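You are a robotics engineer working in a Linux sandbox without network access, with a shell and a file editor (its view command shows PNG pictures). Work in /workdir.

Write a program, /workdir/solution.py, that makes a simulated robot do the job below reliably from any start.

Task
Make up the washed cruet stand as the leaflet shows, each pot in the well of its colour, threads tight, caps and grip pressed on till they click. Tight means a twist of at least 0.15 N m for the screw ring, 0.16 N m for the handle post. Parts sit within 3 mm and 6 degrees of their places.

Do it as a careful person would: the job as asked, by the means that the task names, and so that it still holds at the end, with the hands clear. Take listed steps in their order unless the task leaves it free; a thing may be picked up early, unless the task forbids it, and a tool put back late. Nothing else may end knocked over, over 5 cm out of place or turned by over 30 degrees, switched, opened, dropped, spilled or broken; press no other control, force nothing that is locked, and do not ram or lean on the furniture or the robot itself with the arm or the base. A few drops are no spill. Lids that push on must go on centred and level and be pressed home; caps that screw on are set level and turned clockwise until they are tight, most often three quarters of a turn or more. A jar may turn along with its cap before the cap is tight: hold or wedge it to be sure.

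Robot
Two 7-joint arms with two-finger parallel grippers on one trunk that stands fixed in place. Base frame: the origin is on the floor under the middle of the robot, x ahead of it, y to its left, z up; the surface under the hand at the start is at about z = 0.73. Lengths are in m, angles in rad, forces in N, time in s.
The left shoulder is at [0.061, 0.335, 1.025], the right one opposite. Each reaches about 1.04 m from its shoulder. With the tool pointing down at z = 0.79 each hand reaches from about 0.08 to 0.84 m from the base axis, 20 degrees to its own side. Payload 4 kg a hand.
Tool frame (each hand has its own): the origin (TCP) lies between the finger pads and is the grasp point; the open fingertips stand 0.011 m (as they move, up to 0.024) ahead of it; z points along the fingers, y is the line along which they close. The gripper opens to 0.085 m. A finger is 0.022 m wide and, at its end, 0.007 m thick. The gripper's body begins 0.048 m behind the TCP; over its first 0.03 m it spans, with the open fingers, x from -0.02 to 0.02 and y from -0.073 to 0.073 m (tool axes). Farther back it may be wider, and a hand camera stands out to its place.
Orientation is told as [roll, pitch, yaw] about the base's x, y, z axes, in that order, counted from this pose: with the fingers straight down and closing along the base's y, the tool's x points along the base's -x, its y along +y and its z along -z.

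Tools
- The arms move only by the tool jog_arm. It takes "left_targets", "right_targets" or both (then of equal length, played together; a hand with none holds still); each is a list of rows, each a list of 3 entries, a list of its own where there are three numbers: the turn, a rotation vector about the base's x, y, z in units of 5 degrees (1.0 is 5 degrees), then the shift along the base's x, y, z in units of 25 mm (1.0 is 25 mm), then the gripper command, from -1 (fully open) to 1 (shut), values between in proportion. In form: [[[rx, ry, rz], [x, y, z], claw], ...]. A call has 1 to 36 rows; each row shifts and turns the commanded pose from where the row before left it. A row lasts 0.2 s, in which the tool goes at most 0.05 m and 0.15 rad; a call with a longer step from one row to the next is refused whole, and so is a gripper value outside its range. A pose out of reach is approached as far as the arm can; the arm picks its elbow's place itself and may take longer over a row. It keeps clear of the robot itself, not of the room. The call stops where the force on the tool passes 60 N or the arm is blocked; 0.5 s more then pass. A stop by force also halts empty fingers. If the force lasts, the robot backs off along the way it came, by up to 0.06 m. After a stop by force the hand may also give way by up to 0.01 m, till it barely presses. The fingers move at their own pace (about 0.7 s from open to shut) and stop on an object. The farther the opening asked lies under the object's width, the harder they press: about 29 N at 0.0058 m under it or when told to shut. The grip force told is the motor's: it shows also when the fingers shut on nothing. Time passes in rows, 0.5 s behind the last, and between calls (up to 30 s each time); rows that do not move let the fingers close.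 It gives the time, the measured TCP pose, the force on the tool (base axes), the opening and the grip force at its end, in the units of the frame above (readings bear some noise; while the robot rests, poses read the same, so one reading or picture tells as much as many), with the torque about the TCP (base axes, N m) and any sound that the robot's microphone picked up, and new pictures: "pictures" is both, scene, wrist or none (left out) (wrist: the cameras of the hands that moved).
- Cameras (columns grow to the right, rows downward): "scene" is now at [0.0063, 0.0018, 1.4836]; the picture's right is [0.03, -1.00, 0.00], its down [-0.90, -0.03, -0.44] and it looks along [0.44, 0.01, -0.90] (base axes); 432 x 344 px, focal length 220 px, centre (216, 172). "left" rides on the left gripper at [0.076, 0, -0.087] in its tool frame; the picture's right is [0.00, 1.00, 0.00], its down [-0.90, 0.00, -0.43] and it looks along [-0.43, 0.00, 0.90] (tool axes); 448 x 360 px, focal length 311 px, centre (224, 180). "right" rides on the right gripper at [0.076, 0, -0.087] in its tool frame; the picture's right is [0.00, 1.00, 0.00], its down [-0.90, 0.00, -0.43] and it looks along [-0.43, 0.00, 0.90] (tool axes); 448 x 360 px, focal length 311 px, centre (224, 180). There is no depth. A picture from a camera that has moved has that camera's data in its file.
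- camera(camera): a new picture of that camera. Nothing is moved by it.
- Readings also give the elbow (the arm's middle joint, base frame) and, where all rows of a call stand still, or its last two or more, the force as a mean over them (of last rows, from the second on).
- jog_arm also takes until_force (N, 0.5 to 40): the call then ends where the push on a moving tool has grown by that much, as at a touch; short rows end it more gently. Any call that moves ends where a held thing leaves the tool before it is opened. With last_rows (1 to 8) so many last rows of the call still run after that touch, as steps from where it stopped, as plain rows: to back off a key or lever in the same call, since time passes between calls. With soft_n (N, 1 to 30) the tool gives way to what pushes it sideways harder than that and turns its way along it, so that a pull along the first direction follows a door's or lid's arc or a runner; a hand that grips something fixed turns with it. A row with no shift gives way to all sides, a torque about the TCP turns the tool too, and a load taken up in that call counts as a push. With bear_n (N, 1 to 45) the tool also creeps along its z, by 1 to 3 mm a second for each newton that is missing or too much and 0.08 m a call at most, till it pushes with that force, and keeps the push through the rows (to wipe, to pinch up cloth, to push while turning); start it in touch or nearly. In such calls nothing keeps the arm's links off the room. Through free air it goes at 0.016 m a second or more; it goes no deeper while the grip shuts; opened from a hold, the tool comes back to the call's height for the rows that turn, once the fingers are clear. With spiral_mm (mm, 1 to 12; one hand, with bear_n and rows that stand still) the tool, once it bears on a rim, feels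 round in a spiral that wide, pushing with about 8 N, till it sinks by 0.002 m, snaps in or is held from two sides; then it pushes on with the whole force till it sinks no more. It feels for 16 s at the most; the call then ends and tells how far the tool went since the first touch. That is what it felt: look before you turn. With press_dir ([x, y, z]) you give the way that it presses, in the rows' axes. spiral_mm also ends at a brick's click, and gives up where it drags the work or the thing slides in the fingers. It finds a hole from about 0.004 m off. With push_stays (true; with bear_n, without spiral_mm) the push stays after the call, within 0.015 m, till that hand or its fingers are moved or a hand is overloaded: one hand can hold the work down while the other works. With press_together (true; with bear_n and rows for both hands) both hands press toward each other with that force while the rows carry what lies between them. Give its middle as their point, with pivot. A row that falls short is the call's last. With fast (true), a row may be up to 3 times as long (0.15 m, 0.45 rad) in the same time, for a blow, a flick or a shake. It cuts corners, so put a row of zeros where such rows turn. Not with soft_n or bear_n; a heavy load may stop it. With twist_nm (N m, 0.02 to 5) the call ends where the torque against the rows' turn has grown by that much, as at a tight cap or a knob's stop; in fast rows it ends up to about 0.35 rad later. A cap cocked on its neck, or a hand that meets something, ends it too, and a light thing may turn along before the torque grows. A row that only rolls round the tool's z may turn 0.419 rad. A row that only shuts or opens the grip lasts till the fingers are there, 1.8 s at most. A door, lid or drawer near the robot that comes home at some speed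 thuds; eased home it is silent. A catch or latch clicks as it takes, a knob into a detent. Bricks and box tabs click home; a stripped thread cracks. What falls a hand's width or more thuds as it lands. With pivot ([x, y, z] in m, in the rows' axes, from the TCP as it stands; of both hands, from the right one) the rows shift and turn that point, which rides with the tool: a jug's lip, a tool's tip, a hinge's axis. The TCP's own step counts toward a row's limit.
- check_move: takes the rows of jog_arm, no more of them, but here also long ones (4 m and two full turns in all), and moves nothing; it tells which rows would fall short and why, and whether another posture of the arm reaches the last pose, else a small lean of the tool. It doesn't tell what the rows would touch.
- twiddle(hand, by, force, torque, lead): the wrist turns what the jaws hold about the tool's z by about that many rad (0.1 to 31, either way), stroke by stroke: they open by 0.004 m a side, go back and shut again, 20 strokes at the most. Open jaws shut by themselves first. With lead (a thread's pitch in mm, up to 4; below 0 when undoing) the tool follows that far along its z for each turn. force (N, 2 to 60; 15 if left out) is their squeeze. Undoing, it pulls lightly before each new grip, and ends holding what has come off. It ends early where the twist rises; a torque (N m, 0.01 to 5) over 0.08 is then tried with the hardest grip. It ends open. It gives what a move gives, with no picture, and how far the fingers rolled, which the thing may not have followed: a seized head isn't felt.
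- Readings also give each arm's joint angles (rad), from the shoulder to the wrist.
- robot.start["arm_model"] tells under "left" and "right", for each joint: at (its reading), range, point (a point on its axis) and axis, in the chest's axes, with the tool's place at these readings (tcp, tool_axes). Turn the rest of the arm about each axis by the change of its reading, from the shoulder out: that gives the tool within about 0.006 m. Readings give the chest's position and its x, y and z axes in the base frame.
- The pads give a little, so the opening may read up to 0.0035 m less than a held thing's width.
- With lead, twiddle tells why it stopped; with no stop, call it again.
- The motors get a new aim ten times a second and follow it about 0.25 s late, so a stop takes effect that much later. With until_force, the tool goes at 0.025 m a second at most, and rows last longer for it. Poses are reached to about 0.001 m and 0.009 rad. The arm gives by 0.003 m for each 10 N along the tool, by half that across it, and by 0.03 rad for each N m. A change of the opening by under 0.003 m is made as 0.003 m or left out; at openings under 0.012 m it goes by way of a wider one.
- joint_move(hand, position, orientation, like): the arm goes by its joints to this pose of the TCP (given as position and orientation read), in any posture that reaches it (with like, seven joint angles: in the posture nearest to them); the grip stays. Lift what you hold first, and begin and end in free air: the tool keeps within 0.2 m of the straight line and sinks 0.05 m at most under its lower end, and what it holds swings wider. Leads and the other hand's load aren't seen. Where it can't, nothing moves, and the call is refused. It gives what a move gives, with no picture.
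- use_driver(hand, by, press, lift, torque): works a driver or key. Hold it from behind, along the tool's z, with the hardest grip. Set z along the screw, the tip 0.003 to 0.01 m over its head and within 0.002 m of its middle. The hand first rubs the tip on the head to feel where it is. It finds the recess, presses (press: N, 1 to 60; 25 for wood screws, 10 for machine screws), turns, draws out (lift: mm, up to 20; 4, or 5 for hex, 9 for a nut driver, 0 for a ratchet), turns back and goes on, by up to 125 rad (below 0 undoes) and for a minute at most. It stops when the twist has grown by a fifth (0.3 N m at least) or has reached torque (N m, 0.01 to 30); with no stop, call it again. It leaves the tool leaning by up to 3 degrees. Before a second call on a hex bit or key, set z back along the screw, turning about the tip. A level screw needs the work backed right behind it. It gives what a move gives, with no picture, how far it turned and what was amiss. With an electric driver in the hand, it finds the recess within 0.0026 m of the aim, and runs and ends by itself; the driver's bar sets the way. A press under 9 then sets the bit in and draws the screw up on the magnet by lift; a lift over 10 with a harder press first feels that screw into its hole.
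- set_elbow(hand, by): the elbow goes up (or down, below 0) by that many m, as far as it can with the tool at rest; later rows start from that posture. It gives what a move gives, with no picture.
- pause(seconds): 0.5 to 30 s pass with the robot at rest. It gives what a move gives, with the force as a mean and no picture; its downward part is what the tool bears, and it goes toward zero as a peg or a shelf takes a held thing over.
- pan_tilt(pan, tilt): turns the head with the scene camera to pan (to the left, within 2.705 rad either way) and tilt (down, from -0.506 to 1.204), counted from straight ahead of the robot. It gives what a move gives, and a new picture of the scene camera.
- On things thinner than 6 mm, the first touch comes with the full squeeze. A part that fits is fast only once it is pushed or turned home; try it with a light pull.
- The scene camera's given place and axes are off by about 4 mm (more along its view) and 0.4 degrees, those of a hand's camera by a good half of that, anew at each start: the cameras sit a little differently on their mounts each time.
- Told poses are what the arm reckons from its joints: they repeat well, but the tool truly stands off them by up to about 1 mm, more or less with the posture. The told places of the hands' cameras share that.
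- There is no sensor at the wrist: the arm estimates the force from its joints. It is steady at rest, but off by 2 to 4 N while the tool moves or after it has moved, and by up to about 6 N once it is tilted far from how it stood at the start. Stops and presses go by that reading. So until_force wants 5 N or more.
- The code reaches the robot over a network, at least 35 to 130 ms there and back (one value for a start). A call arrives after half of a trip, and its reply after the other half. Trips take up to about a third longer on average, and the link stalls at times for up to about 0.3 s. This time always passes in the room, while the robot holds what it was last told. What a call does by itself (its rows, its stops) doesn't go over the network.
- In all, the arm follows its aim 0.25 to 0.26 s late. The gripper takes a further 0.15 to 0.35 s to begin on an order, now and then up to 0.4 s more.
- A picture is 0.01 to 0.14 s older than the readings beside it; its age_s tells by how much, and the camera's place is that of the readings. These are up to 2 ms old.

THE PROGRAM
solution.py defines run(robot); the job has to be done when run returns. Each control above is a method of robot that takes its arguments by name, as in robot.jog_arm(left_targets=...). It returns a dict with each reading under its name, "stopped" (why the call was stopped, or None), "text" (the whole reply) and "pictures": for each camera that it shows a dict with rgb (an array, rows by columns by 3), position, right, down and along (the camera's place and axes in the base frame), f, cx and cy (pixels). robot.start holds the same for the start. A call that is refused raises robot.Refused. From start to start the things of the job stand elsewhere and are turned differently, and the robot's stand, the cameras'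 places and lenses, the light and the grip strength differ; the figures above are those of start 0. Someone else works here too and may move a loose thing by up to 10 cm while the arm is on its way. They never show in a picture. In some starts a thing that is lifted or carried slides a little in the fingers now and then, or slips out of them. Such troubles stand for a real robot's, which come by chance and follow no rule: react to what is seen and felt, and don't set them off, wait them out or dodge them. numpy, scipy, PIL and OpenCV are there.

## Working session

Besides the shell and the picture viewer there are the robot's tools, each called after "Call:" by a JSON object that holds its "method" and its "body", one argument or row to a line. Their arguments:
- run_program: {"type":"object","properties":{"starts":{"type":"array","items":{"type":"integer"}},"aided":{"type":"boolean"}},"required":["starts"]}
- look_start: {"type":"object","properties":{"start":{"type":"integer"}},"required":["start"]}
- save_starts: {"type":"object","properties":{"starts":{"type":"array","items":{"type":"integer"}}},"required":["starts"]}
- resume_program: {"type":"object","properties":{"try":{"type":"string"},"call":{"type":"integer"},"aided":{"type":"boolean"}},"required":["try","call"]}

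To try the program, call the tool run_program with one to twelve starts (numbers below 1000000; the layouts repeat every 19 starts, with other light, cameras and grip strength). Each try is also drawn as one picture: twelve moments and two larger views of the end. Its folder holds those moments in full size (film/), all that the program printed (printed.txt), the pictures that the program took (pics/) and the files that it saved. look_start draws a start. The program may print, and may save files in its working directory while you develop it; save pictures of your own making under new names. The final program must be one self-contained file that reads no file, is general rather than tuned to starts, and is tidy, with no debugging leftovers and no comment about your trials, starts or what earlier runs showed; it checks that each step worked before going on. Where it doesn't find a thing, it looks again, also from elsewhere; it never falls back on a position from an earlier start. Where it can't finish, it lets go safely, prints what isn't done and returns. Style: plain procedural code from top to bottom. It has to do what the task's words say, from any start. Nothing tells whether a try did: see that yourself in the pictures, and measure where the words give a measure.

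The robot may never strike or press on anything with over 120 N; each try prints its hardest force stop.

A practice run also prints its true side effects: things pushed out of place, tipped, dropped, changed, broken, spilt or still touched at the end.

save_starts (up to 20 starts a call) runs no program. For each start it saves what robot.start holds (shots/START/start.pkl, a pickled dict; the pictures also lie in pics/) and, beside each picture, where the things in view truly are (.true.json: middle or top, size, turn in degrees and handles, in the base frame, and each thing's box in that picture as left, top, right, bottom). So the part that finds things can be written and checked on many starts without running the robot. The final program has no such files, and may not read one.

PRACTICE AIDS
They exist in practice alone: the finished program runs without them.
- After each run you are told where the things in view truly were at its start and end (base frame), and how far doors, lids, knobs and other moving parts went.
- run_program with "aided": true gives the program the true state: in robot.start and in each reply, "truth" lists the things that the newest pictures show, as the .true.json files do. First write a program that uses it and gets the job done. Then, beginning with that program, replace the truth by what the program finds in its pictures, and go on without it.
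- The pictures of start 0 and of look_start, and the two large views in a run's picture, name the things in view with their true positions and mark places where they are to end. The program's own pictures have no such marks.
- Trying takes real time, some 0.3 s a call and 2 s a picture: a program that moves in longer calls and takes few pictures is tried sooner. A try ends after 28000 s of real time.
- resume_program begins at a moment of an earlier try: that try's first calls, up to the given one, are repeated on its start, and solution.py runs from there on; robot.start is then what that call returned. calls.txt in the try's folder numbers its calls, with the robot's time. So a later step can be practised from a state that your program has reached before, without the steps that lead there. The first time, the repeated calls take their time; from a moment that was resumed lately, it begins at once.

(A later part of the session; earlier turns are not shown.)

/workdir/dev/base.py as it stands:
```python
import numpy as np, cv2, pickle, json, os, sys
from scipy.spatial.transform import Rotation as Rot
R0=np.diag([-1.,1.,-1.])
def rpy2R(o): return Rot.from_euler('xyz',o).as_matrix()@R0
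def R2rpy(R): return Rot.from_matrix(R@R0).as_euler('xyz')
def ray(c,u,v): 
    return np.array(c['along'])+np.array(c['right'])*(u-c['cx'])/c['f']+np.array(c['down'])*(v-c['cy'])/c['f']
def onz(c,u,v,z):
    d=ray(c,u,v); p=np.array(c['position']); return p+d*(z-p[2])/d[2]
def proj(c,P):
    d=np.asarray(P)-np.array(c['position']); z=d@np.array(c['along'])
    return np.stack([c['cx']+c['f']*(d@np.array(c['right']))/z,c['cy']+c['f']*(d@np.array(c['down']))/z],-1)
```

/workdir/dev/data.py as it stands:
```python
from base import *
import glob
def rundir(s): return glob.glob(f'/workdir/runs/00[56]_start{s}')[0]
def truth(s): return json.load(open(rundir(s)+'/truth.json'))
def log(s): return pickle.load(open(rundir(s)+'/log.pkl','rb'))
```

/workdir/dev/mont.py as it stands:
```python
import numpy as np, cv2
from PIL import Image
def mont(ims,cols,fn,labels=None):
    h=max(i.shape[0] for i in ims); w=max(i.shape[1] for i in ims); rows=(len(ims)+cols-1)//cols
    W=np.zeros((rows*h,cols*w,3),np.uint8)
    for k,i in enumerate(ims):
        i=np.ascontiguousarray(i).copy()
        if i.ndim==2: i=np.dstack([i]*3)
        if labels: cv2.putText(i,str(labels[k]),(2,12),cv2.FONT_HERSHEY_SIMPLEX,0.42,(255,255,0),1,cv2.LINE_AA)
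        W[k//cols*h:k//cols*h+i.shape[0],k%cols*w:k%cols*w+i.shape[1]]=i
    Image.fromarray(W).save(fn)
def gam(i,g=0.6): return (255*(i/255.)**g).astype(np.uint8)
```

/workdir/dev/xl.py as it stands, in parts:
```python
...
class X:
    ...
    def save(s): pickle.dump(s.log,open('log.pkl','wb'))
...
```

```bash
cd /workdir; grep -h -E "^(closed|down|touch)|\['" runs/007_start8/out.txt runs/007_start27/out.txt | cut -c1-260 | head -50; python3 -c "
import sys; sys.path.insert(0,'dev')
from base import *; from mont import *
L=pickle.load(open('runs/007_start8/log.pkl','rb'));M=pickle.load(open('runs/007_start27/log.pkl','rb'))
g=[l for l in L if l['tag'].startswith(('grip','own'))]
g=[l for l in g if l['tag'] in('grip_open','grip0.03','grip0.00','grip_side','own0.03','own0.00')]
mont([gam(l['pic']['rgb'][::-1,::-1]) for l in g],3,'view/a.png',[l['tag'] for l in g])
g=[l for l in L+M if l['tag'].startswith('side')]
mont([gam(l['pic']['rgb'][::-1,::-1][70:290,124:324]) for l in g],7,'view/b.png',[l['tag'][5:] for l in g])
"
```

```text
viewer 9.4 [0.489, -0.252, 1.0344] [0.251, -0.921, 1.075] F [0.4, 0.9, -0.6] M [0.34, -0.3, 0.1] w 0.0853 0.1 ['right hand out of reach, approached as far as the arm can: row 13 (row 13: joint 6, 7 at its end (1 is at the shoulder); short by 0.008 m and 0.122 
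holder 13.4 [0.4936, 0.0851, 0.9424] [0.002, 0.002, -1.41] F [-0.1, -0.5, -0.7] M [0.02, -0.16, 0.08] w 0.0853 0.0 ['left hand out of reach, approached as far as the arm can: row 12 (row 12: joint 6, 7 at its end (1 is at the shoulder); short by 0.007 m and 0.
closed 28.2 [0.5593, 0.3132, 0.8227] [-0.003, 0.004, 0.003] F [0.1, -0.4, 2.9] M [-0.01, 0.05, -0.05] w 0.0425 29.1 []
 32.6 [0.5113, 0.1136, 1.0296] [-0.002, -0.003, -1.232] F [1.3, -1.0, -0.3] M [0.37, 0.35, 0.03] w 0.0425 29.0 ['left hand out of reach, approached as far as the arm can: row 11 (row 11: joint 6, 7 at its end (1 is at the shoulder); short by 0.015 m and 0.087 
viewer 33.8 [0.4895, -0.1669, 1.0379] [0.183, -0.991, 1.215] F [-0.7, 1.7, -0.3] M [0.37, -0.29, -0.1] w 0.0853 0.0 ['right hand out of reach, approached as far as the arm can: row 3 (row 3: joint 3, 6, 7 at its end (1 is at the shoulder); short by 0.028 m and
down 0.8215 40.4 [0.5586, 0.313, 0.8228] [0.004, -0.002, -0.002] F [1.0, -1.5, 1.6] M [0.35, 0.11, -0.03] w 0.0425 29.6 ['the right upper arm leant on something, up to 25 N', "stopped in row 1 (left hand): the force on the tool changed by as much as was asked;
pourer 45.9 [0.5703, 0.4122, 1.0014] [0.002, -0.002, -0.002] F [0.7, -1.2, -2.0] M [0.03, 0.17, -0.08] w 0.0425 0.1 ['the right upper arm leant on something, up to 10 N']
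 49.2 [0.5705, 0.4121, 0.7735] [0.002, -0.002, -0.002] F [2.2, -1.6, -0.9] M [0.24, 0.22, -0.03] w 0.0425 0.0 ['the right upper arm leant on something, up to 10 N']
closed 50.4 [0.5704, 0.4126, 0.7735] [0.002, -0.002, -0.002] F [2.2, -1.7, -0.9] M [0.22, 0.23, -0.01] w 0.0252 30.2 ['the right upper arm leant on something, up to 9 N']
 52.9 [0.5691, 0.4133, 0.9989] [-0.002, 0.002, -0.002] F [1.5, -0.6, -2.1] M [-0.05, 0.05, -0.04] w 0.0252 29.7 ['the right upper arm leant on something, up to 10 N']
 56.5 [0.5136, 0.1324, 1.0149] [0.005, -0.004, -1.241] F [1.1, -2.3, -1.3] M [0.25, 0.16, -0.12] w 0.0252 30.1 ['left hand out of reach, approached as far as the arm can: row 11 (row 11: joint 6, 7 at its end (1 is at the shoulder); short by 0.018 m and 0.087 
viewer 57.3 [0.4891, -0.1435, 1.0373] [0.176, -1.004, 1.237] F [-0.1, 0.9, -1.5] M [0.45, -0.37, -0.1] w 0.0853 0.1 ['right hand out of reach, approached as far as the arm can: row 1 (row 1: joint 3, 6, 7 at its end (1 is at the shoulder); short by 0.012 m and
down 0.7725 65.3 [0.5701, 0.4125, 0.7734] [-0.002, -0.002, 0.002] F [1.6, -1.5, -0.2] M [0.1, 0.25, 0.17] w 0.0252 29.6 ["stopped in row 1 (left hand): the force on the tool changed by as much as was asked; the commanded pose now lies on the row's line, as far
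closed 76.6 [0.4454, 0.3647, 0.7898] [0.003, 0.002, 0.003] F [1.5, -0.2, -0.4] M [-0.03, -0.03, -0.08] w 0.0511 29.4 []
 83.0 [0.4903, 0.1069, 1.0244] [0.004, 0.002, -1.321] F [1.6, -0.3, -3.3] M [0.11, 0.26, -0.11] w 0.0511 29.7 ['left hand out of reach, approached as far as the arm can: row 12 (row 12: joint 6, 7 at its end (1 is at the shoulder); short by 0.024 m and 0.122 r
viewer 83.8 [0.4884, -0.1323, 1.0373] [0.159, -1.016, 1.26] F [-0.5, 0.2, -1.6] M [0.56, -0.29, -0.03] w 0.0853 0.2 ['right hand out of reach, approached as far as the arm can: row 1 (row 1: joint 3, 6, 7 at its end (1 is at the shoulder); short by 0.028 m and
down 0.7895 90.9 [0.4462, 0.3656, 0.7897] [0.0, 0.002, 0.005] F [0.7, -0.9, -0.6] M [-0.03, 0.03, -0.01] w 0.0511 29.9 ["stopped in row 1 (left hand): the force on the tool changed by as much as was asked; the commanded pose now lies on the row's line, as far 
closed 100.5 [0.4064, 0.2521, 0.7977] [0.0, 0.002, -0.002] F [0.8, -2.1, -0.2] M [0.27, -0.1, 0.02] w 0.0436 29.6 []
 105.5 [0.4872, 0.0874, 1.0269] [0.0, -0.002, -1.341] F [-0.4, -0.8, -2.7] M [-0.11, 0.03, -0.08] w 0.0436 29.4 ['left hand out of reach, approached as far as the arm can: row 12 (row 12: joint 6, 7 at its end (1 is at the shoulder); short by 0.015 m and 0.105
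viewer 106.3 [0.4878, -0.1194, 1.0376] [0.146, -1.019, 1.279] F [0.9, 1.0, 0.1] M [0.37, -0.24, 0.19] w 0.0853 0.1 ['right hand out of reach, approached as far as the arm can: row 1 (row 1: joint 3, 6, 7 at its end (1 is at the shoulder); short by 0.024 m and 
down 0.7965 114.0 [0.4071, 0.252, 0.7982] [0.007, -0.003, -0.007] F [0.8, -1.4, -0.1] M [0.13, 0.0, 0.06] w 0.0436 30.0 ["stopped in row 1 (left hand): the force on the tool changed by as much as was asked; the commanded pose now lies on the row's line, as far
closed 122.3 [0.3374, 0.1872, 0.7758] [-0.002, 0.003, 0.002] F [1.6, -0.9, -0.9] M [0.2, 0.28, 0.03] w 0.0158 29.9 []
 127.4 [0.4795, 0.0742, 1.0205] [0.003, 0.0, -1.381] F [-0.1, -1.6, -1.1] M [0.22, -0.12, -0.03] w 0.0158 30.1 ['left hand out of reach, approached as far as the arm can: row 12 (row 12: joint 6, 7 at its end (1 is at the shoulder); short by 0.01 m and 0.07 ra
viewer 128.2 [0.4864, -0.1145, 1.0379] [0.145, -1.019, 1.279] F [0.6, 0.7, -1.4] M [0.5, -0.37, 0.16] w 0.0853 0.0 ['right hand out of reach, approached as far as the arm can: row 1 (row 1: joint 3, 6, 7 at its end (1 is at the shoulder); short by 0.027 m and 
down 0.7755 135.4 [0.3378, 0.187, 0.7759] [0.005, -0.004, 0.0] F [1.2, -0.7, -0.1] M [-0.02, 0.1, 0.08] w 0.0158 29.5 ["stopped in row 1 (left hand): the force on the tool changed by as much as was asked; the commanded pose now lies on the row's line, as far a
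closed 146.3 [0.3533, 0.3944, 0.7835] [0.002, 0.004, 0.0] F [1.1, -0.7, 1.2] M [0.11, -0.01, -0.16] w 0.0338 29.2 []
 151.3 [0.4811, 0.1035, 1.0221] [0.007, -0.003, -1.361] F [0.0, 0.5, -2.0] M [-0.14, -0.07, -0.03] w 0.0338 30.1 ['left hand out of reach, approached as far as the arm can: row 12 (row 12: joint 6, 7 at its end (1 is at the shoulder); short by 0.019 m and 0.08
viewer 152.1 [0.4858, -0.1034, 1.038] [0.135, -1.026, 1.296] F [0.2, 0.3, -1.8] M [0.58, -0.25, 0.18] w 0.0853 0.0 ['right hand out of reach, approached as far as the arm can: row 1 (row 1: joint 3, 6, 7 at its end (1 is at the shoulder); short by 0.021 m and 
down 0.7835 159.2 [0.3528, 0.3951, 0.7836] [0.002, 0.002, 0.002] F [0.7, -0.6, 1.3] M [-0.13, -0.02, -0.08] w 0.0338 29.7 ["stopped in row 1 (left hand): the force on the tool changed by as much as was asked; the commanded pose now lies on the row's line, as f
touch 0.085 169.9 [0.3601, 0.6206, 0.7404] [-0.003, 0.0, 0.0] F [0.3, -1.0, -0.2] M [0.09, 0.1, 0.12] w 0.0853 0.9 ["stopped in row 11 (left hand): the force on the tool changed by as much as was asked; the commanded pose now lies on the row's line, as far alo
touch 0.060 174.9 [0.3607, 0.6194, 0.7484] [-0.003, 0.0, 0.0] F [0.7, 0.6, 2.1] M [-0.09, 0.07, -0.14] w 0.0601 0.4 ["stopped in row 7 (left hand): the force on the tool changed by as much as was asked; the commanded pose now lies on the row's line, as far alo
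touch 0.045 179.9 [0.3604, 0.6198, 0.7512] [-0.002, 0.0, 0.0] F [1.1, -1.0, 0.7] M [0.09, 0.05, -0.01] w 0.0454 0.3 ["stopped in row 8 (left hand): the force on the tool changed by as much as was asked; the commanded pose now lies on the row's line, as far alo
touch 0.030 184.7 [0.3603, 0.6198, 0.753] [-0.001, 0.0, 0.0] F [1.9, -1.0, 0.7] M [0.14, 0.41, 0.13] w 0.0299 0.0 ["stopped in row 7 (left hand): the force on the tool changed by as much as was asked; the commanded pose now lies on the row's line, as far along
touch 0.000 189.6 [0.3608, 0.6199, 0.7534] [0.0, 0.0, 0.0] F [1.1, -1.4, 0.3] M [0.06, 0.24, 0.05] w 0.0 22.6 ["stopped in row 7 (left hand): the force on the tool changed by as much as was asked; the commanded pose now lies on the row's line, as far along as 
viewer 9.5 [0.4901, 0.2535, 1.0333] [-0.25, -0.915, -1.07] F [-0.5, 2.2, 0.5] M [-0.28, -0.12, -0.38] w 0.0851 0.0 ['left hand out of reach, approached as far as the arm can: row 13 (row 13: joint 6, 7 at its end (1 is at the shoulder); short by 0.009 m and 0.
holder 12.7 [0.4938, -0.0833, 0.9419] [0.004, -0.002, 1.408] F [-0.1, -0.5, 1.3] M [0.03, 0.11, 0.12] w 0.0851 0.0 ['right hand out of reach, approached as far as the arm can: row 12 (row 12: joint 6, 7 at its end (1 is at the shoulder); short by 0.007 m and 0
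closed 27.4 [0.35, -0.3799, 0.872] [0.0, -0.004, 0.005] F [-0.1, 0.7, 1.5] M [-0.09, 0.19, -0.02] w 0.0148 32.5 []
 31.9 [0.4764, -0.1072, 1.0503] [0.002, 0.002, 1.329] F [0.8, 1.2, -0.4] M [-0.28, 0.08, -0.05] w 0.0148 32.7 ['right hand out of reach, approached as far as the arm can: row 12 (row 12: joint 6, 7 at its end (1 is at the shoulder); short by 0.027 m and 0.122 
viewer 33.0 [0.4906, 0.2021, 1.0337] [-0.227, -0.962, -1.147] F [-1.1, 1.2, -0.1] M [-0.32, -0.17, -0.22] w 0.0851 0.0 ['left hand out of reach, approached as far as the arm can: row 2 (row 2: joint 6, 7 at its end (1 is at the shoulder); short by 0.024 m and 
down 0.8715 40.3 [0.3499, -0.3798, 0.872] [0.0, -0.005, 0.009] F [-0.5, -0.6, 2.2] M [0.2, -0.18, 0.07] w 0.0148 33.0 ["stopped in row 1 (right hand): the force on the tool changed by as much as was asked; the commanded pose now lies on the row's line, as far 
closed 49.6 [0.5702, -0.3436, 0.7968] [-0.004, 0.004, -0.005] F [-0.2, -0.1, 1.4] M [-0.14, 0.13, 0.05] w 0.0395 33.1 []
 55.0 [0.512, -0.1191, 1.0213] [0.0, 0.0, 1.246] F [-0.7, 1.7, -0.4] M [-0.3, 0.06, 0.08] w 0.0395 32.7 ['right hand out of reach, approached as far as the arm can: row 11 (row 11: joint 6, 7 at its end (1 is at the shoulder); short by 0.015 m and 0.087 rad)']
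viewer 56.0 [0.4906, 0.1666, 1.0341] [-0.211, -0.991, -1.192] F [-1.3, 1.4, 1.1] M [-0.19, -0.2, -0.13] w 0.0851 0.0 ['left hand out of reach, approached as far as the arm can: row 2 (row 2: joint 3, 6, 7 at its end (1 is at the shoulder); short by 0.035 m and
down 0.7965 63.7 [0.5706, -0.3437, 0.7968] [-0.007, 0.0, 0.009] F [-0.6, 0.6, 1.5] M [-0.09, 0.01, 0.12] w 0.0395 32.8 ["stopped in row 1 (right hand): the force on the tool changed by as much as was asked; the commanded pose now lies on the row's line, as far
closed 73.3 [0.324, -0.3017, 0.77] [-0.002, -0.004, -0.002] F [0.4, -0.4, 1.1] M [-0.09, 0.01, 0.22] w 0.0308 33.1 []
 78.2 [0.4782, -0.0882, 1.0209] [-0.005, 0.0, 1.382] F [-0.3, -2.0, -1.3] M [0.27, -0.05, 0.02] w 0.0308 32.9 ['right hand out of reach, approached as far as the arm can: row 12 (row 12: joint 6, 7 at its end (1 is at the shoulder); short by 0.012 m and 0.07 r
viewer 78.9 [0.4903, 0.142, 1.0347] [-0.194, -1.009, -1.222] F [0.4, 1.3, 0.8] M [-0.06, 0.0, -0.36] w 0.0851 0.0 ['left hand out of reach, approached as far as the arm can: row 1 (row 1: joint 3, 6, 7 at its end (1 is at the shoulder); short by 0.012 m and 0.
down 0.7705 86.8 [0.3235, -0.3018, 0.7699] [0.002, -0.007, -0.002] F [-2.0, 0.2, 2.8] M [-0.16, -0.1, 0.1] w 0.0308 32.5 ["stopped in row 1 (right hand): the force on the tool changed by as much as was asked; the commanded pose now lies on the row's line, as f
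closed 97.7 [0.3678, -0.4663, 0.7968] [-0.002, 0.002, 0.002] F [-0.5, -0.4, 1.2] M [-0.02, 0.12, 0.05] w 0.034 33.2 []
 103.0 [0.4807, -0.1151, 1.0239] [-0.005, 0.004, 1.351] F [-0.8, 0.9, 0.5] M [-0.26, 0.03, 0.12] w 0.034 33.2 ['right hand out of reach, approached as far as the arm can: row 12 (row 12: joint 6, 7 at its end (1 is at the shoulder); short by 0.025 m and 0.087 
```

View /workdir/view/a.png

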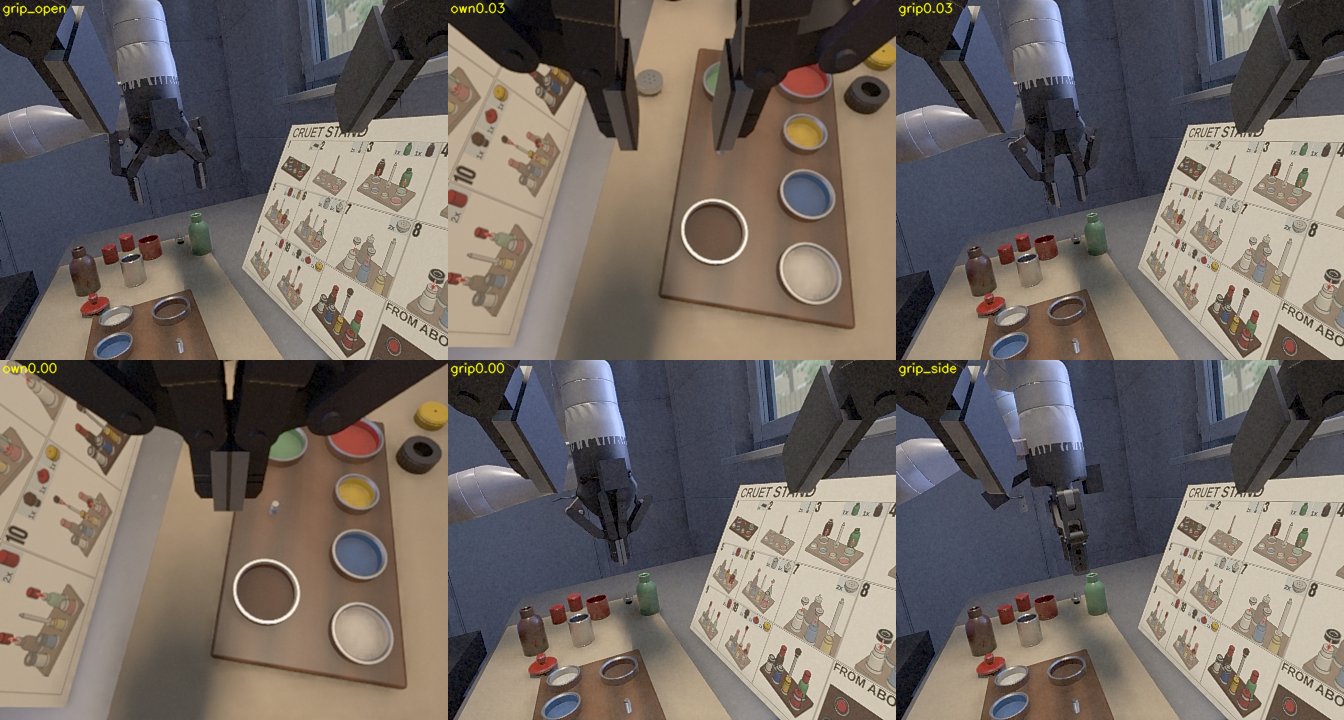

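View /workdir/view/b.png

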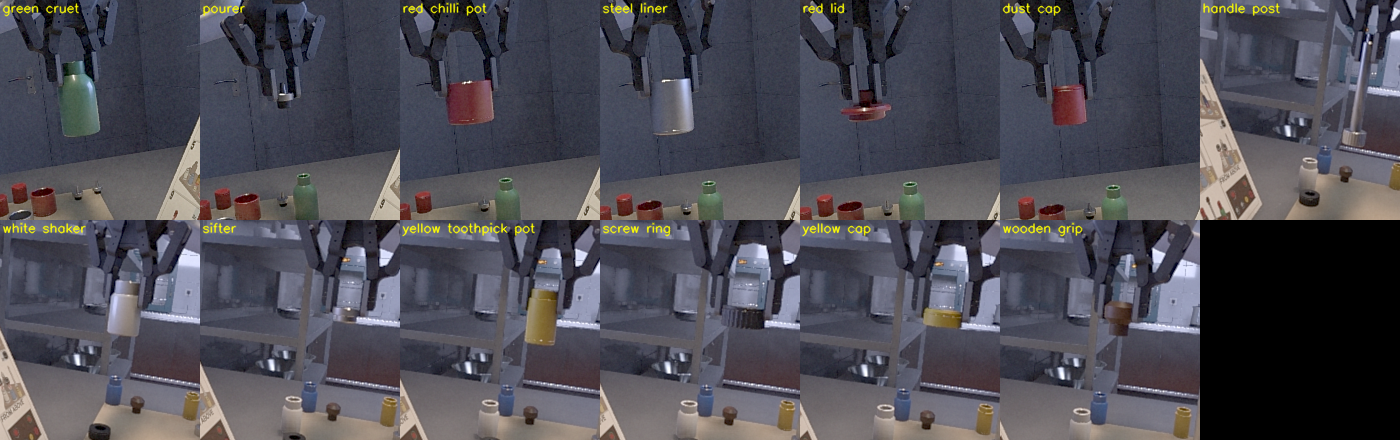

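```bash
cd /workdir
cat > dev/rect.py <<'E'
from base import *; from mont import *
# resample side views onto the plane through the held part's axis, mm grid
L=pickle.load(open('runs/007_start8/log.pkl','rb'));M=pickle.load(open('runs/007_start27/log.pkl','rb'))
tips={'green cruet':0.060,'pourer':0.011,'red chilli pot':0.028,'steel liner':0.035,'red lid':0.014,'dust cap':0.022,'handle post':0.11,'white shaker':0.035,'sifter':0.009,'yellow toothpick pot':0.035,'screw ring':0.008,'yellow cap':0.006,'wooden grip':0.016}
ims=[];big=[];lab=[];lab2=[]
for l in L+M:
    if not l['tag'].startswith(('side','under')): continue
    n=l['tag'].split(' ',1)[1]
    if l['tag'].startswith('side'): 
        h='left' if l['cam']=='right' else 'right'; p=np.array(l['r'][h+'_position'])
    else: continue
    b=p-[0,0,tips[n]+0.0235]; c=l['pic']; d=b-c['position']; d[2]=0; d/=np.linalg.norm(d); e=np.cross(d,[0,0,1])
    tall=n in('green cruet','handle post','white shaker','yellow toothpick pot','steel liner','red chilli pot')
    k=4.5 if tall else 6; H=(155 if tall else 50); W=28 if tall else 28
    u,v=np.meshgrid(np.arange(-W,W,1/k),np.arange(H,-6,-1/k))
    P=b+u[...,None]*e/1000+v[...,None]*np.array([0,0,.001]); q=proj(c,P).astype(np.float32)-0.5
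    im=gam(cv2.remap(c['rgb'],q[...,0],q[...,1],cv2.INTER_CUBIC),.7)
    for z in range(0,H,10):
        for x in range(-20,21,10): cv2.circle(im,(int((x+W)*k),int((H-z)*k)),1,(0,255,255),-1)
    (big if tall else ims).append(im); (lab2 if tall else lab).append(n)
mont(ims,4,'view/a.png',lab); mont(big,6,'view/b.png',lab2)
E
PYTHONPATH=dev python3 dev/rect.py
```

```text
Traceback (most recent call last):
  File "/workdir/dev/rect.py", line 1, in <module>
    from base import *; from mont import *
    ^^^^^^^^^^^^^^^^^^
  File "/workdir/dev/base.py", line 1, in <module>
    import numpy as np, cv2, pickle, json, os, sys
ModuleNotFoundError: No module named 'cv2'
```

View /workdir/view/a.png

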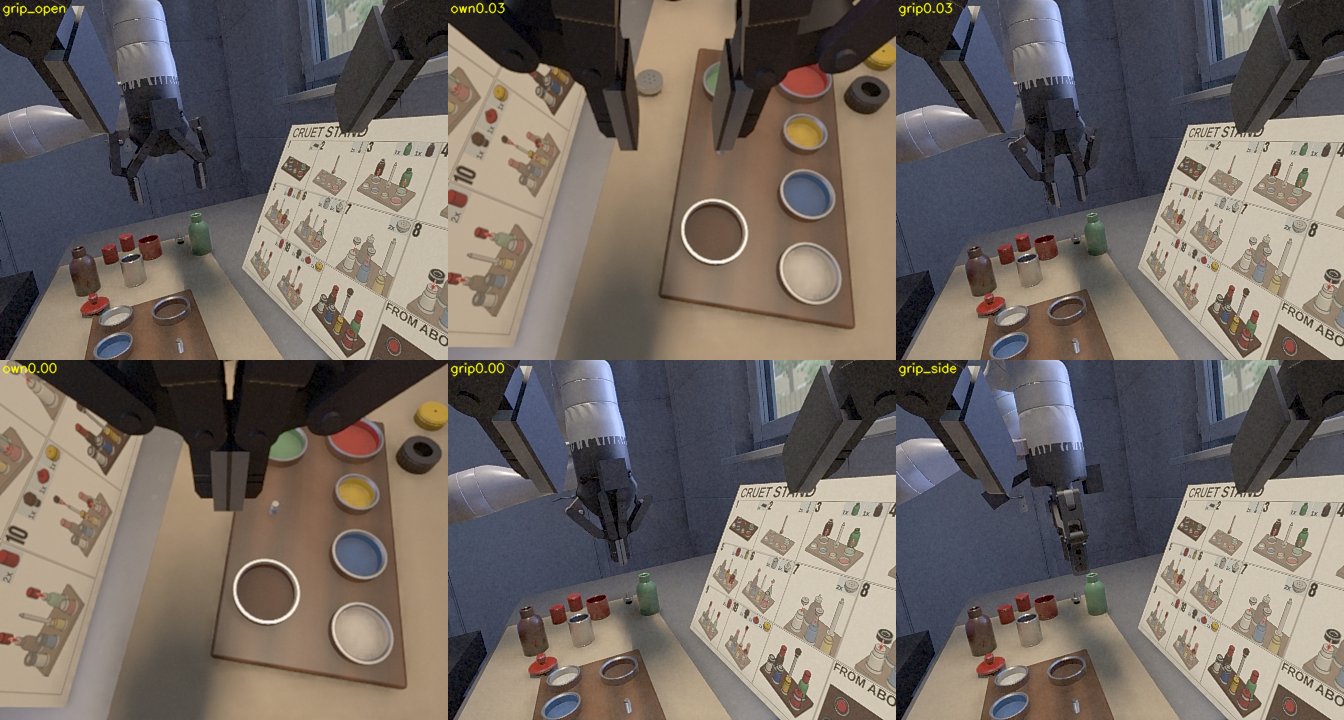

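View /workdir/view/b.png

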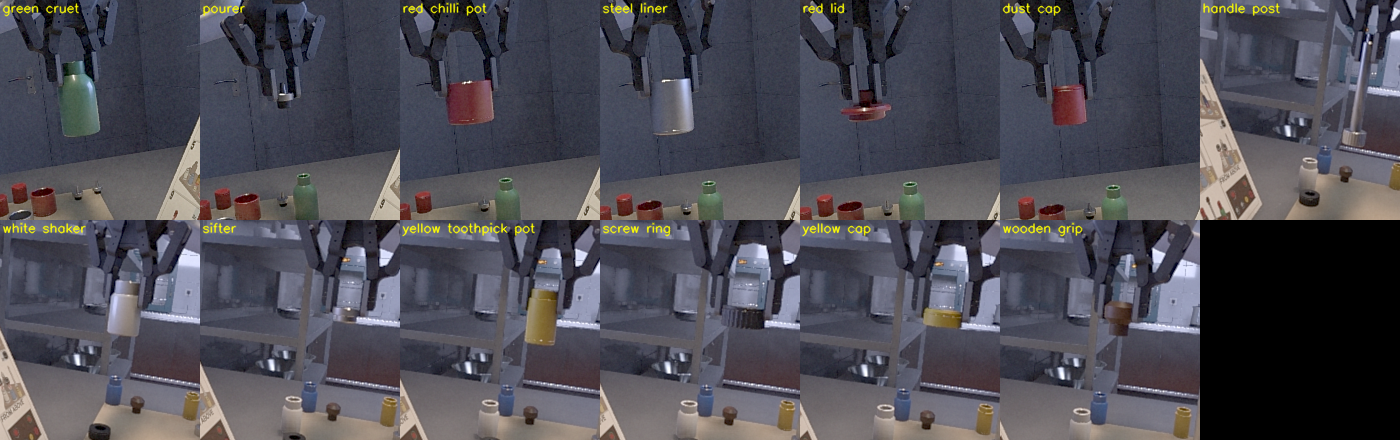

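```bash
cd /workdir; python3 dev/rect.py && python3 -c "
from PIL import Image
a=Image.open('view/a.png');b=Image.open('view/b.png');W=Image.new('RGB',(max(a.width,b.width),a.height+b.height));W.paste(a,(0,0));W.paste(b,(0,a.height));W.save('view/c.png');print(W.size)"
```

```text
(1512, 1397)
```

View /workdir/view/c.png

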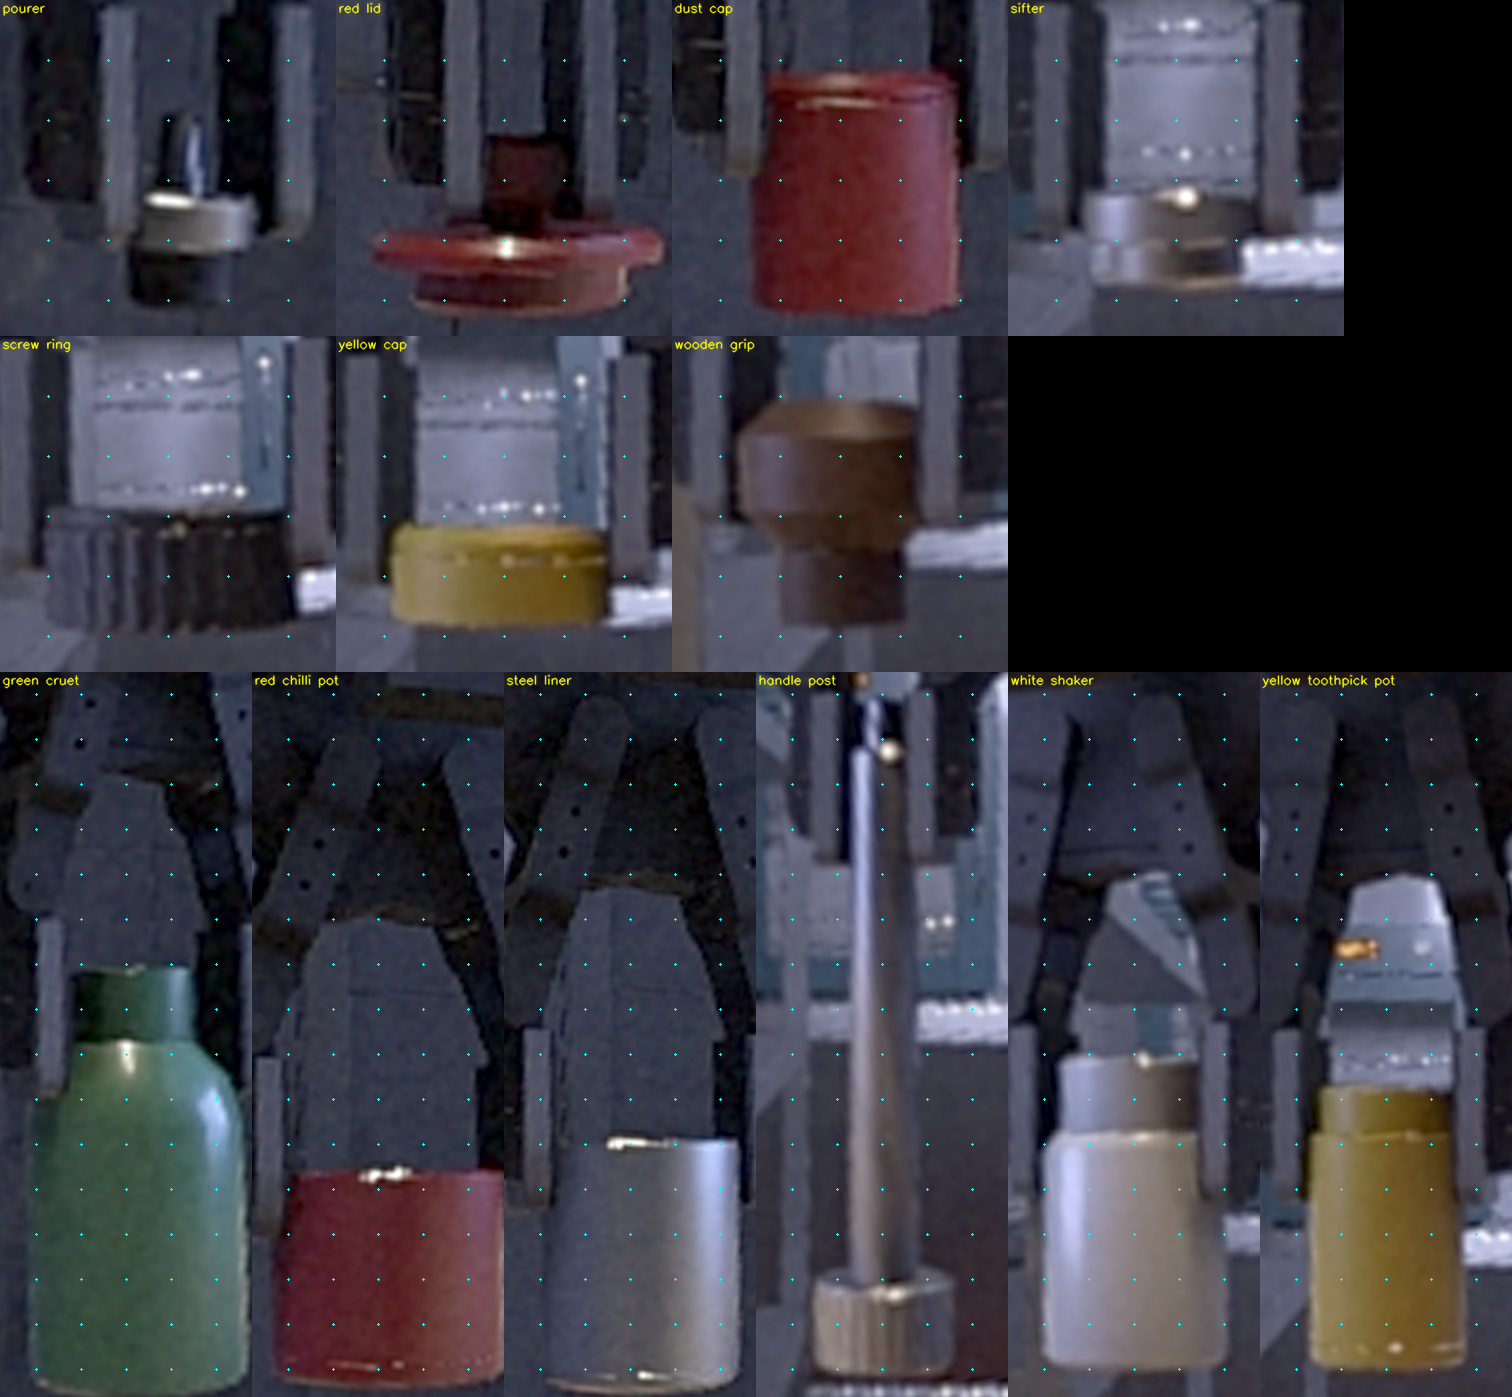

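```bash
cd /workdir
cat > dev/kin0.py <<'E'
from base import *
from data import *
np.set_printoptions(precision=3,suppress=True,linewidth=200)
d=pickle.load(open('shots/8/start.pkl','rb'))
def fk(m,q):
    R=np.eye(3);t=np.zeros(3);pts=[];ax=[]
    for a,p,dq in zip(m['axis'],m['point'],np.array(q)-m['at']):
        a=R@np.array(a);p=R@np.array(p)+t; pts.append(p); ax.append(a)
        Q=Rot.from_rotvec(a/np.linalg.norm(a)*dq).as_matrix(); R=Q@R; t=Q@(t-p)+p
    return R@m['tcp']+t,R@np.array(m['tool_axes']).T,np.array(pts),np.array(ax)
for h in('left','right'):
    p,R,pts,ax=fk(d['arm_model'][h],np.zeros(7)); print(h,p,R.T.ravel()); print(np.hstack([pts,ax]).ravel())
for f,h in(('runs/004_start7','left'),('runs/004_start7','right'),('runs/005_start0','left'),('runs/005_start0','right')):
  for l in [l for l in pickle.load(open(f+'/log.pkl','rb')) if l['cam']==h][::2][:9]:
    r=l['r']; q=r[h+'_joint angles']; p,R,pts,ax=fk(d['arm_model'][h],q)
    S,E,W=pts[1],pts[3],pts[5]; u=(W-S)/np.linalg.norm(W-S); up=np.array([0,0,1])-u*u[2]; up/=np.linalg.norm(up); e=E-S
    print(h,r[h+'_position'],np.array(r[h+'_orientation']),np.array(q),'swivel %.2f'%np.arctan2(e@np.cross(u,up),e@up),'fkerr %.4f'%np.linalg.norm(p+r['chest position']-r[h+'_position']))
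E
python3 dev/kin0.py
```

```text
left [0.06  0.329 1.045] [-1. -0.  0.  0. -1. -0.  0. -0.  1.]
[ 0.06   0.33  -0.128  0.     0.    -1.     0.06   0.335  0.     0.     1.     0.     0.06   0.342  0.21  -0.    -0.     1.     0.06   0.335  0.421 -0.     1.    -0.     0.06   0.329  0.629  0.
 -0.     1.     0.06   0.329  0.735 -0.     1.     0.     0.06   0.329  0.903  0.    -0.     1.   ]
right [ 0.06  -0.329  1.045] [-1.  0. -0. -0. -1. -0. -0. -0.  1.]
[ 0.06  -0.33  -0.128  0.     0.     1.     0.06  -0.335  0.    -0.     1.     0.     0.06  -0.342  0.21   0.     0.    -1.     0.06  -0.335  0.421  0.     1.     0.     0.06  -0.329  0.629  0.
  0.    -1.     0.06  -0.329  0.735  0.     1.     0.     0.06  -0.329  0.903  0.     0.    -1.   ]
left [0.6466, 0.0936, 1.0199] [ 0.    -0.794  0.098] [ 0.552  0.452 -0.086  1.681  1.038  0.62   1.667] swivel -0.05 fkerr 0.0011
left [0.6161, 0.0952, 0.9251] [-0.003 -0.806  0.098] [0.752 0.553 0.141 1.904 1.468 0.442 1.082] swivel 0.07 fkerr 0.0009
left [0.5889, 0.0958, 0.84] [ 0.004 -0.799  0.101] [0.792 0.712 0.138 2.018 1.916 0.494 0.511] swivel 0.08 fkerr 0.0006
left [0.3208, 0.0873, 0.8916] [ 0.003  0.442 -0.003] [ 0.147  0.668 -0.637  1.707  0.094  1.216  2.358] swivel -0.41 fkerr 0.0006
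left [0.5421, 0.3197, 0.8634] [-0.012  0.445 -0.003] [-0.262  1.007 -0.641  1.098  0.415  1.62   2.824] swivel -0.56 fkerr 0.0006
left [0.5418, 0.389, 0.8923] [ 0.002  0.44  -0.004] [-0.375  0.984 -0.681  1.059  0.482  1.702  2.918] swivel -0.58 fkerr 0.0008
left [0.4949, 0.4812, 0.8688] [-0.007  0.436  0.002] [-0.621  0.977 -0.77   1.232  0.595  1.616  2.985] swivel -0.64 fkerr 0.0006
left [0.4122, 0.5067, 0.8747] [-0.003  0.436 -0.005] [-0.845  0.89  -0.904  1.527  0.654  1.527  2.939] swivel -0.69 fkerr 0.0005
left [0.3195, 0.3148, 0.8615] [0.002 0.44  0.   ] [-0.651  0.808 -1.086  1.97   0.546  1.26   2.407] swivel -0.73 fkerr 0.0008
right [0.3055, -0.134, 0.8795] [0.003 0.441 0.004] [-0.178  0.806 -1.061  1.841  0.386  1.206  2.108] swivel 0.72 fkerr 0.0005
right [0.4406, -0.2393, 0.855] [-0.005  0.436 -0.005] [-0.38   1.04  -1.112  1.52   0.639  1.496  2.313] swivel 0.92 fkerr 0.0006
right [0.5779, -0.2922, 0.8777] [-0.004  0.436  0.   ] [-0.271  1.208 -1.119  0.876  0.796  1.871  2.623] swivel 1.04 fkerr 0.0007
right [0.2919, -0.0304, 0.8564] [0.004 0.442 0.006] [ 0.054  1.    -1.162  1.702  0.531  1.223  1.812] swivel 0.92 fkerr 0.0008
right [0.495, -0.3795, 0.8516] [-0.007  0.441  0.   ] [-0.565  1.105 -1.082  1.319  0.754  1.658  2.623] swivel 0.94 fkerr 0.0008
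right [0.3812, -0.2796, 0.9595] [0.   0.44 0.  ] [-0.574  0.801 -1.234  1.628  0.473  1.606  2.382] swivel 0.84 fkerr 0.0004
right [0.5672, -0.077, 0.8648] [-0.005  0.44   0.   ] [ 0.22   1.19  -0.639  0.627  0.354  1.805  2.55 ] swivel 0.62 fkerr 0.0008
left [0.238, 0.4483, 1.0151] [-0.003 -0.148  0.   ] [-1.976  0.846 -2.314  2.183  0.654  1.473  2.62 ] swivel -1.33 fkerr 0.0001
left [0.2371, 0.0885, 1.0145] [ 0.003 -0.148  0.   ] [-1.672  0.021 -2.672  1.998  0.154  1.089  2.075] swivel 0.03 fkerr 0.0004
left [0.4382, 0.2693, 1.0148] [-0.003 -0.149 -0.003] [-2.864 -0.117 -2.948  1.852 -0.016  1.026  3.067] swivel 0.07 fkerr 0.0004
right [0.238, -0.0904, 1.0142] [-0.003 -0.148 -0.003] [-1.272  0.017 -2.281  1.993  0.159  1.089  2.061] swivel -0.02 fkerr 0.0007
right [0.2375, -0.4512, 1.0156] [ 0.01  -0.15  -0.004] [-1.681  1.059 -2.442  2.182  0.733  1.737  2.281] swivel 1.78 fkerr 0.0006
right [0.4382, -0.2713, 1.0146] [-0.004 -0.15  -0.003] [-0.792  0.834 -1.834  1.831  0.935  1.525  1.991] swivel 1.17 fkerr 0.0008
```

```bash
cd /workdir
mkdir -p dev/src; cat > dev/vis0.py <<'E'
from base import *
from mont import *
def unit(v): v=np.asarray(v,float); return v/np.linalg.norm(v,axis=-1,keepdims=True)
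def raster(prof):
    m=np.zeros((640,140),np.uint8); cv2.fillPoly(m,[np.round(np.array(prof)*4*16).astype(np.int32)],1,shift=4)
    m=np.hstack([m[:,:2]|m[:,1:3],m[:,2:]])
    m=np.pad(m,((3,3),(0,0))); return cv2.erode(m,np.ones((3,3)),borderType=cv2.BORDER_REPLICATE)[3:-3]
def outline(prof,rho,h,step=1.5):
    """mm, part frame, eye at (rho,0,h). returns X,T,kind(1 silhouette,0 crease),(i,j,t,theta)"""
    P=np.array(prof,float); d=np.diff(P,axis=0); L=np.hypot(*d.T); d=d/L[:,None]; n=np.c_[d[:,1],-d[:,0]]
    out=[]
    for i in range(1,len(P)-1):
        r,z=P[i]; m=max(8,int(2*np.pi*r/step)); th=(np.arange(m)+.5)*2*np.pi/m
        fa,fb=[(n[k,0]*(rho*np.cos(th)-r)+n[k,1]*(h-z))>0 for k in(i-1,i)]
        convex=d[i-1,0]*d[i,1]-d[i-1,1]*d[i,0]>0
        sil=(fa!=fb)&convex; cr=fa&fb&(d[i-1]@d[i]<0.85)
        for t,s in zip(th[sil|cr],sil[sil|cr]): out.append((i,i,0,t,s,-np.sin(t),np.cos(t),0))
    for i in range(len(d)):
        if n[i,0]<0.05: continue
        c=(n[i,0]*P[i,0]-n[i,1]*(h-P[i,1]))/(n[i,0]*rho+1e-9)
        if abs(c)<1:
            m=max(1,int(round(L[i]/step)))
            for t in(np.arccos(c),-np.arccos(c)):
                for k in range(m): out.append((i,i+1,(k+.5)/m,t,1,d[i,0]*np.cos(t),d[i,0]*np.sin(t),d[i,1]))
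    o=np.array(out); X=place(P,o)
    e=unit(np.array([rho,0,h])-X); s=np.arange(1.0,100,1.0); Q=X[:,None]+e[:,None]*s[None,:,None]
    r=np.round(np.hypot(Q[...,0],Q[...,1])*4).astype(int); z=np.round(Q[...,2]*4).astype(int); M=raster(prof)
    ok=~((z>=0)&(z<640)&(r<140)&(M[z.clip(0,639),r.clip(0,139)]>0)).any(1)
    return X[ok],o[ok,5:8],o[ok,4],o[ok]
def place(P,o):
    rz=P[o[:,0].astype(int)]*(1-o[:,2:3])+P[o[:,1].astype(int)]*o[:,2:3]
    return np.c_[rz[:,0]*np.cos(o[:,3]),rz[:,0]*np.sin(o[:,3]),rz[:,1]]
def frame(b,a,C):
    v=C-b; h=v@a; e=v-h*a; rho=np.linalg.norm(e); ex=e/rho; return np.array([ex,np.cross(a,ex),a]),rho*1000,h*1000
def mkview(pic):
    return dict(img=cv2.GaussianBlur(pic['rgb'].astype(np.float32),(0,0),0.7),rgb=pic['rgb'],p=np.array(pic['position']),R=np.array([pic['right'],pic['down'],pic['along']]),f=pic['f'],c=np.array([pic['cx'],pic['cy']])-0.5)
def project(v,X):
    q=(X-v['p'])@v['R'].T; return v['c']+v['f']*q[...,:2]/q[...,2:]
def measure(v,X,T,reach):
    u=project(v,X); t=unit(project(v,X+T*1e-4)-u); n=np.c_[t[:,1],-t[:,0]]
    s=np.arange(-reach-1,reach+1.01,0.5); q=(u[:,None]+n[:,None]*s[None,:,None]).astype(np.float32)
    I=cv2.remap(v['img'],q[...,0],q[...,1],cv2.INTER_CUBIC,borderMode=cv2.BORDER_REPLICATE)
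    g=np.linalg.norm(I[:,2:]-I[:,:-2],axis=2); s=s[1:-1]
    pk=(g[:,1:-1]>=g[:,:-2])&(g[:,1:-1]>g[:,2:]); sc=pk*np.sqrt(g[:,1:-1])*np.exp(-0.5*(s[1:-1]/reach*1.3)**2)
    k=sc.argmax(1)+1; i=np.arange(len(X)); a,b,c=g[i,k-1],g[i,k],g[i,k+1]
    off=s[k]+0.5*0.5*(a-c)/np.minimum(a-2*b+c,-1e-6)
    w=pk.any(1)*b**2/(b**2+8**2)*((u>3)&(u<np.array(v['img'].shape[1::-1])-4)).all(1)
    return u+n*np.where(w>0,off,0)[:,None],n,w
def draw(v,pts,box=None,k=4,g=0.7):
    u=np.vstack([project(v,X) for X in pts]); 
    if box is None: c=(u.min(0)+u.max(0))/2; r=(u.max(0)-u.min(0)).max()/2+6; box=(c[0]-r,c[1]-r,c[0]+r,c[1]+r); k=200/(2*r)
    x0,y0,x1,y1=box; M=np.array([[k,0,-x0*k],[0,k,-y0*k]])
    im=gam(cv2.warpAffine(v['rgb'],M,(int(round((x1-x0)*k)),int(round((y1-y0)*k))),flags=cv2.INTER_CUBIC),g)
    for q in (u-[x0,y0])*k:
        if 0<=q[0]<im.shape[1]-1 and 0<=q[1]<im.shape[0]-1: im[int(round(q[1])),int(round(q[0]))]=(0,255,255)
    return im[::-1,::-1]
E
cat > dev/tray0.py <<'E'
from vis0 import *; from data import *
# ortho image of the tray at two heights
L=log(8); ims=[]
for l in [l for l in L if l['tag']=='survey' and l['cam']=='left'][3:4]:
    v=mkview(l['pic']); print(v['p'])
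    for z in (0.754,0.764):
        k=4; a,b=np.meshgrid(np.arange(-155,155,1/k),np.arange(90,-90,-1/k))
        q=project(v,np.stack([0.42+b/1000,-0.01-a/1000,z+0*a],-1)).astype(np.float32)
        im=gam(cv2.remap(v['rgb'],q[...,0],q[...,1],cv2.INTER_CUBIC),.7)
        for x in range(-150,151,10):
            for y in range(-80,81,10): cv2.circle(im,((x+155)*k,(90-y)*k),2 if x%50==0 and y%50==0 else 0,(0,255,255),-1)
        ims.append(im)
mont(ims[1:],1,'view/a.png')
E
python3 dev/tray0.py
```

```text
[0.3813 0.0777 1.088 ]
```

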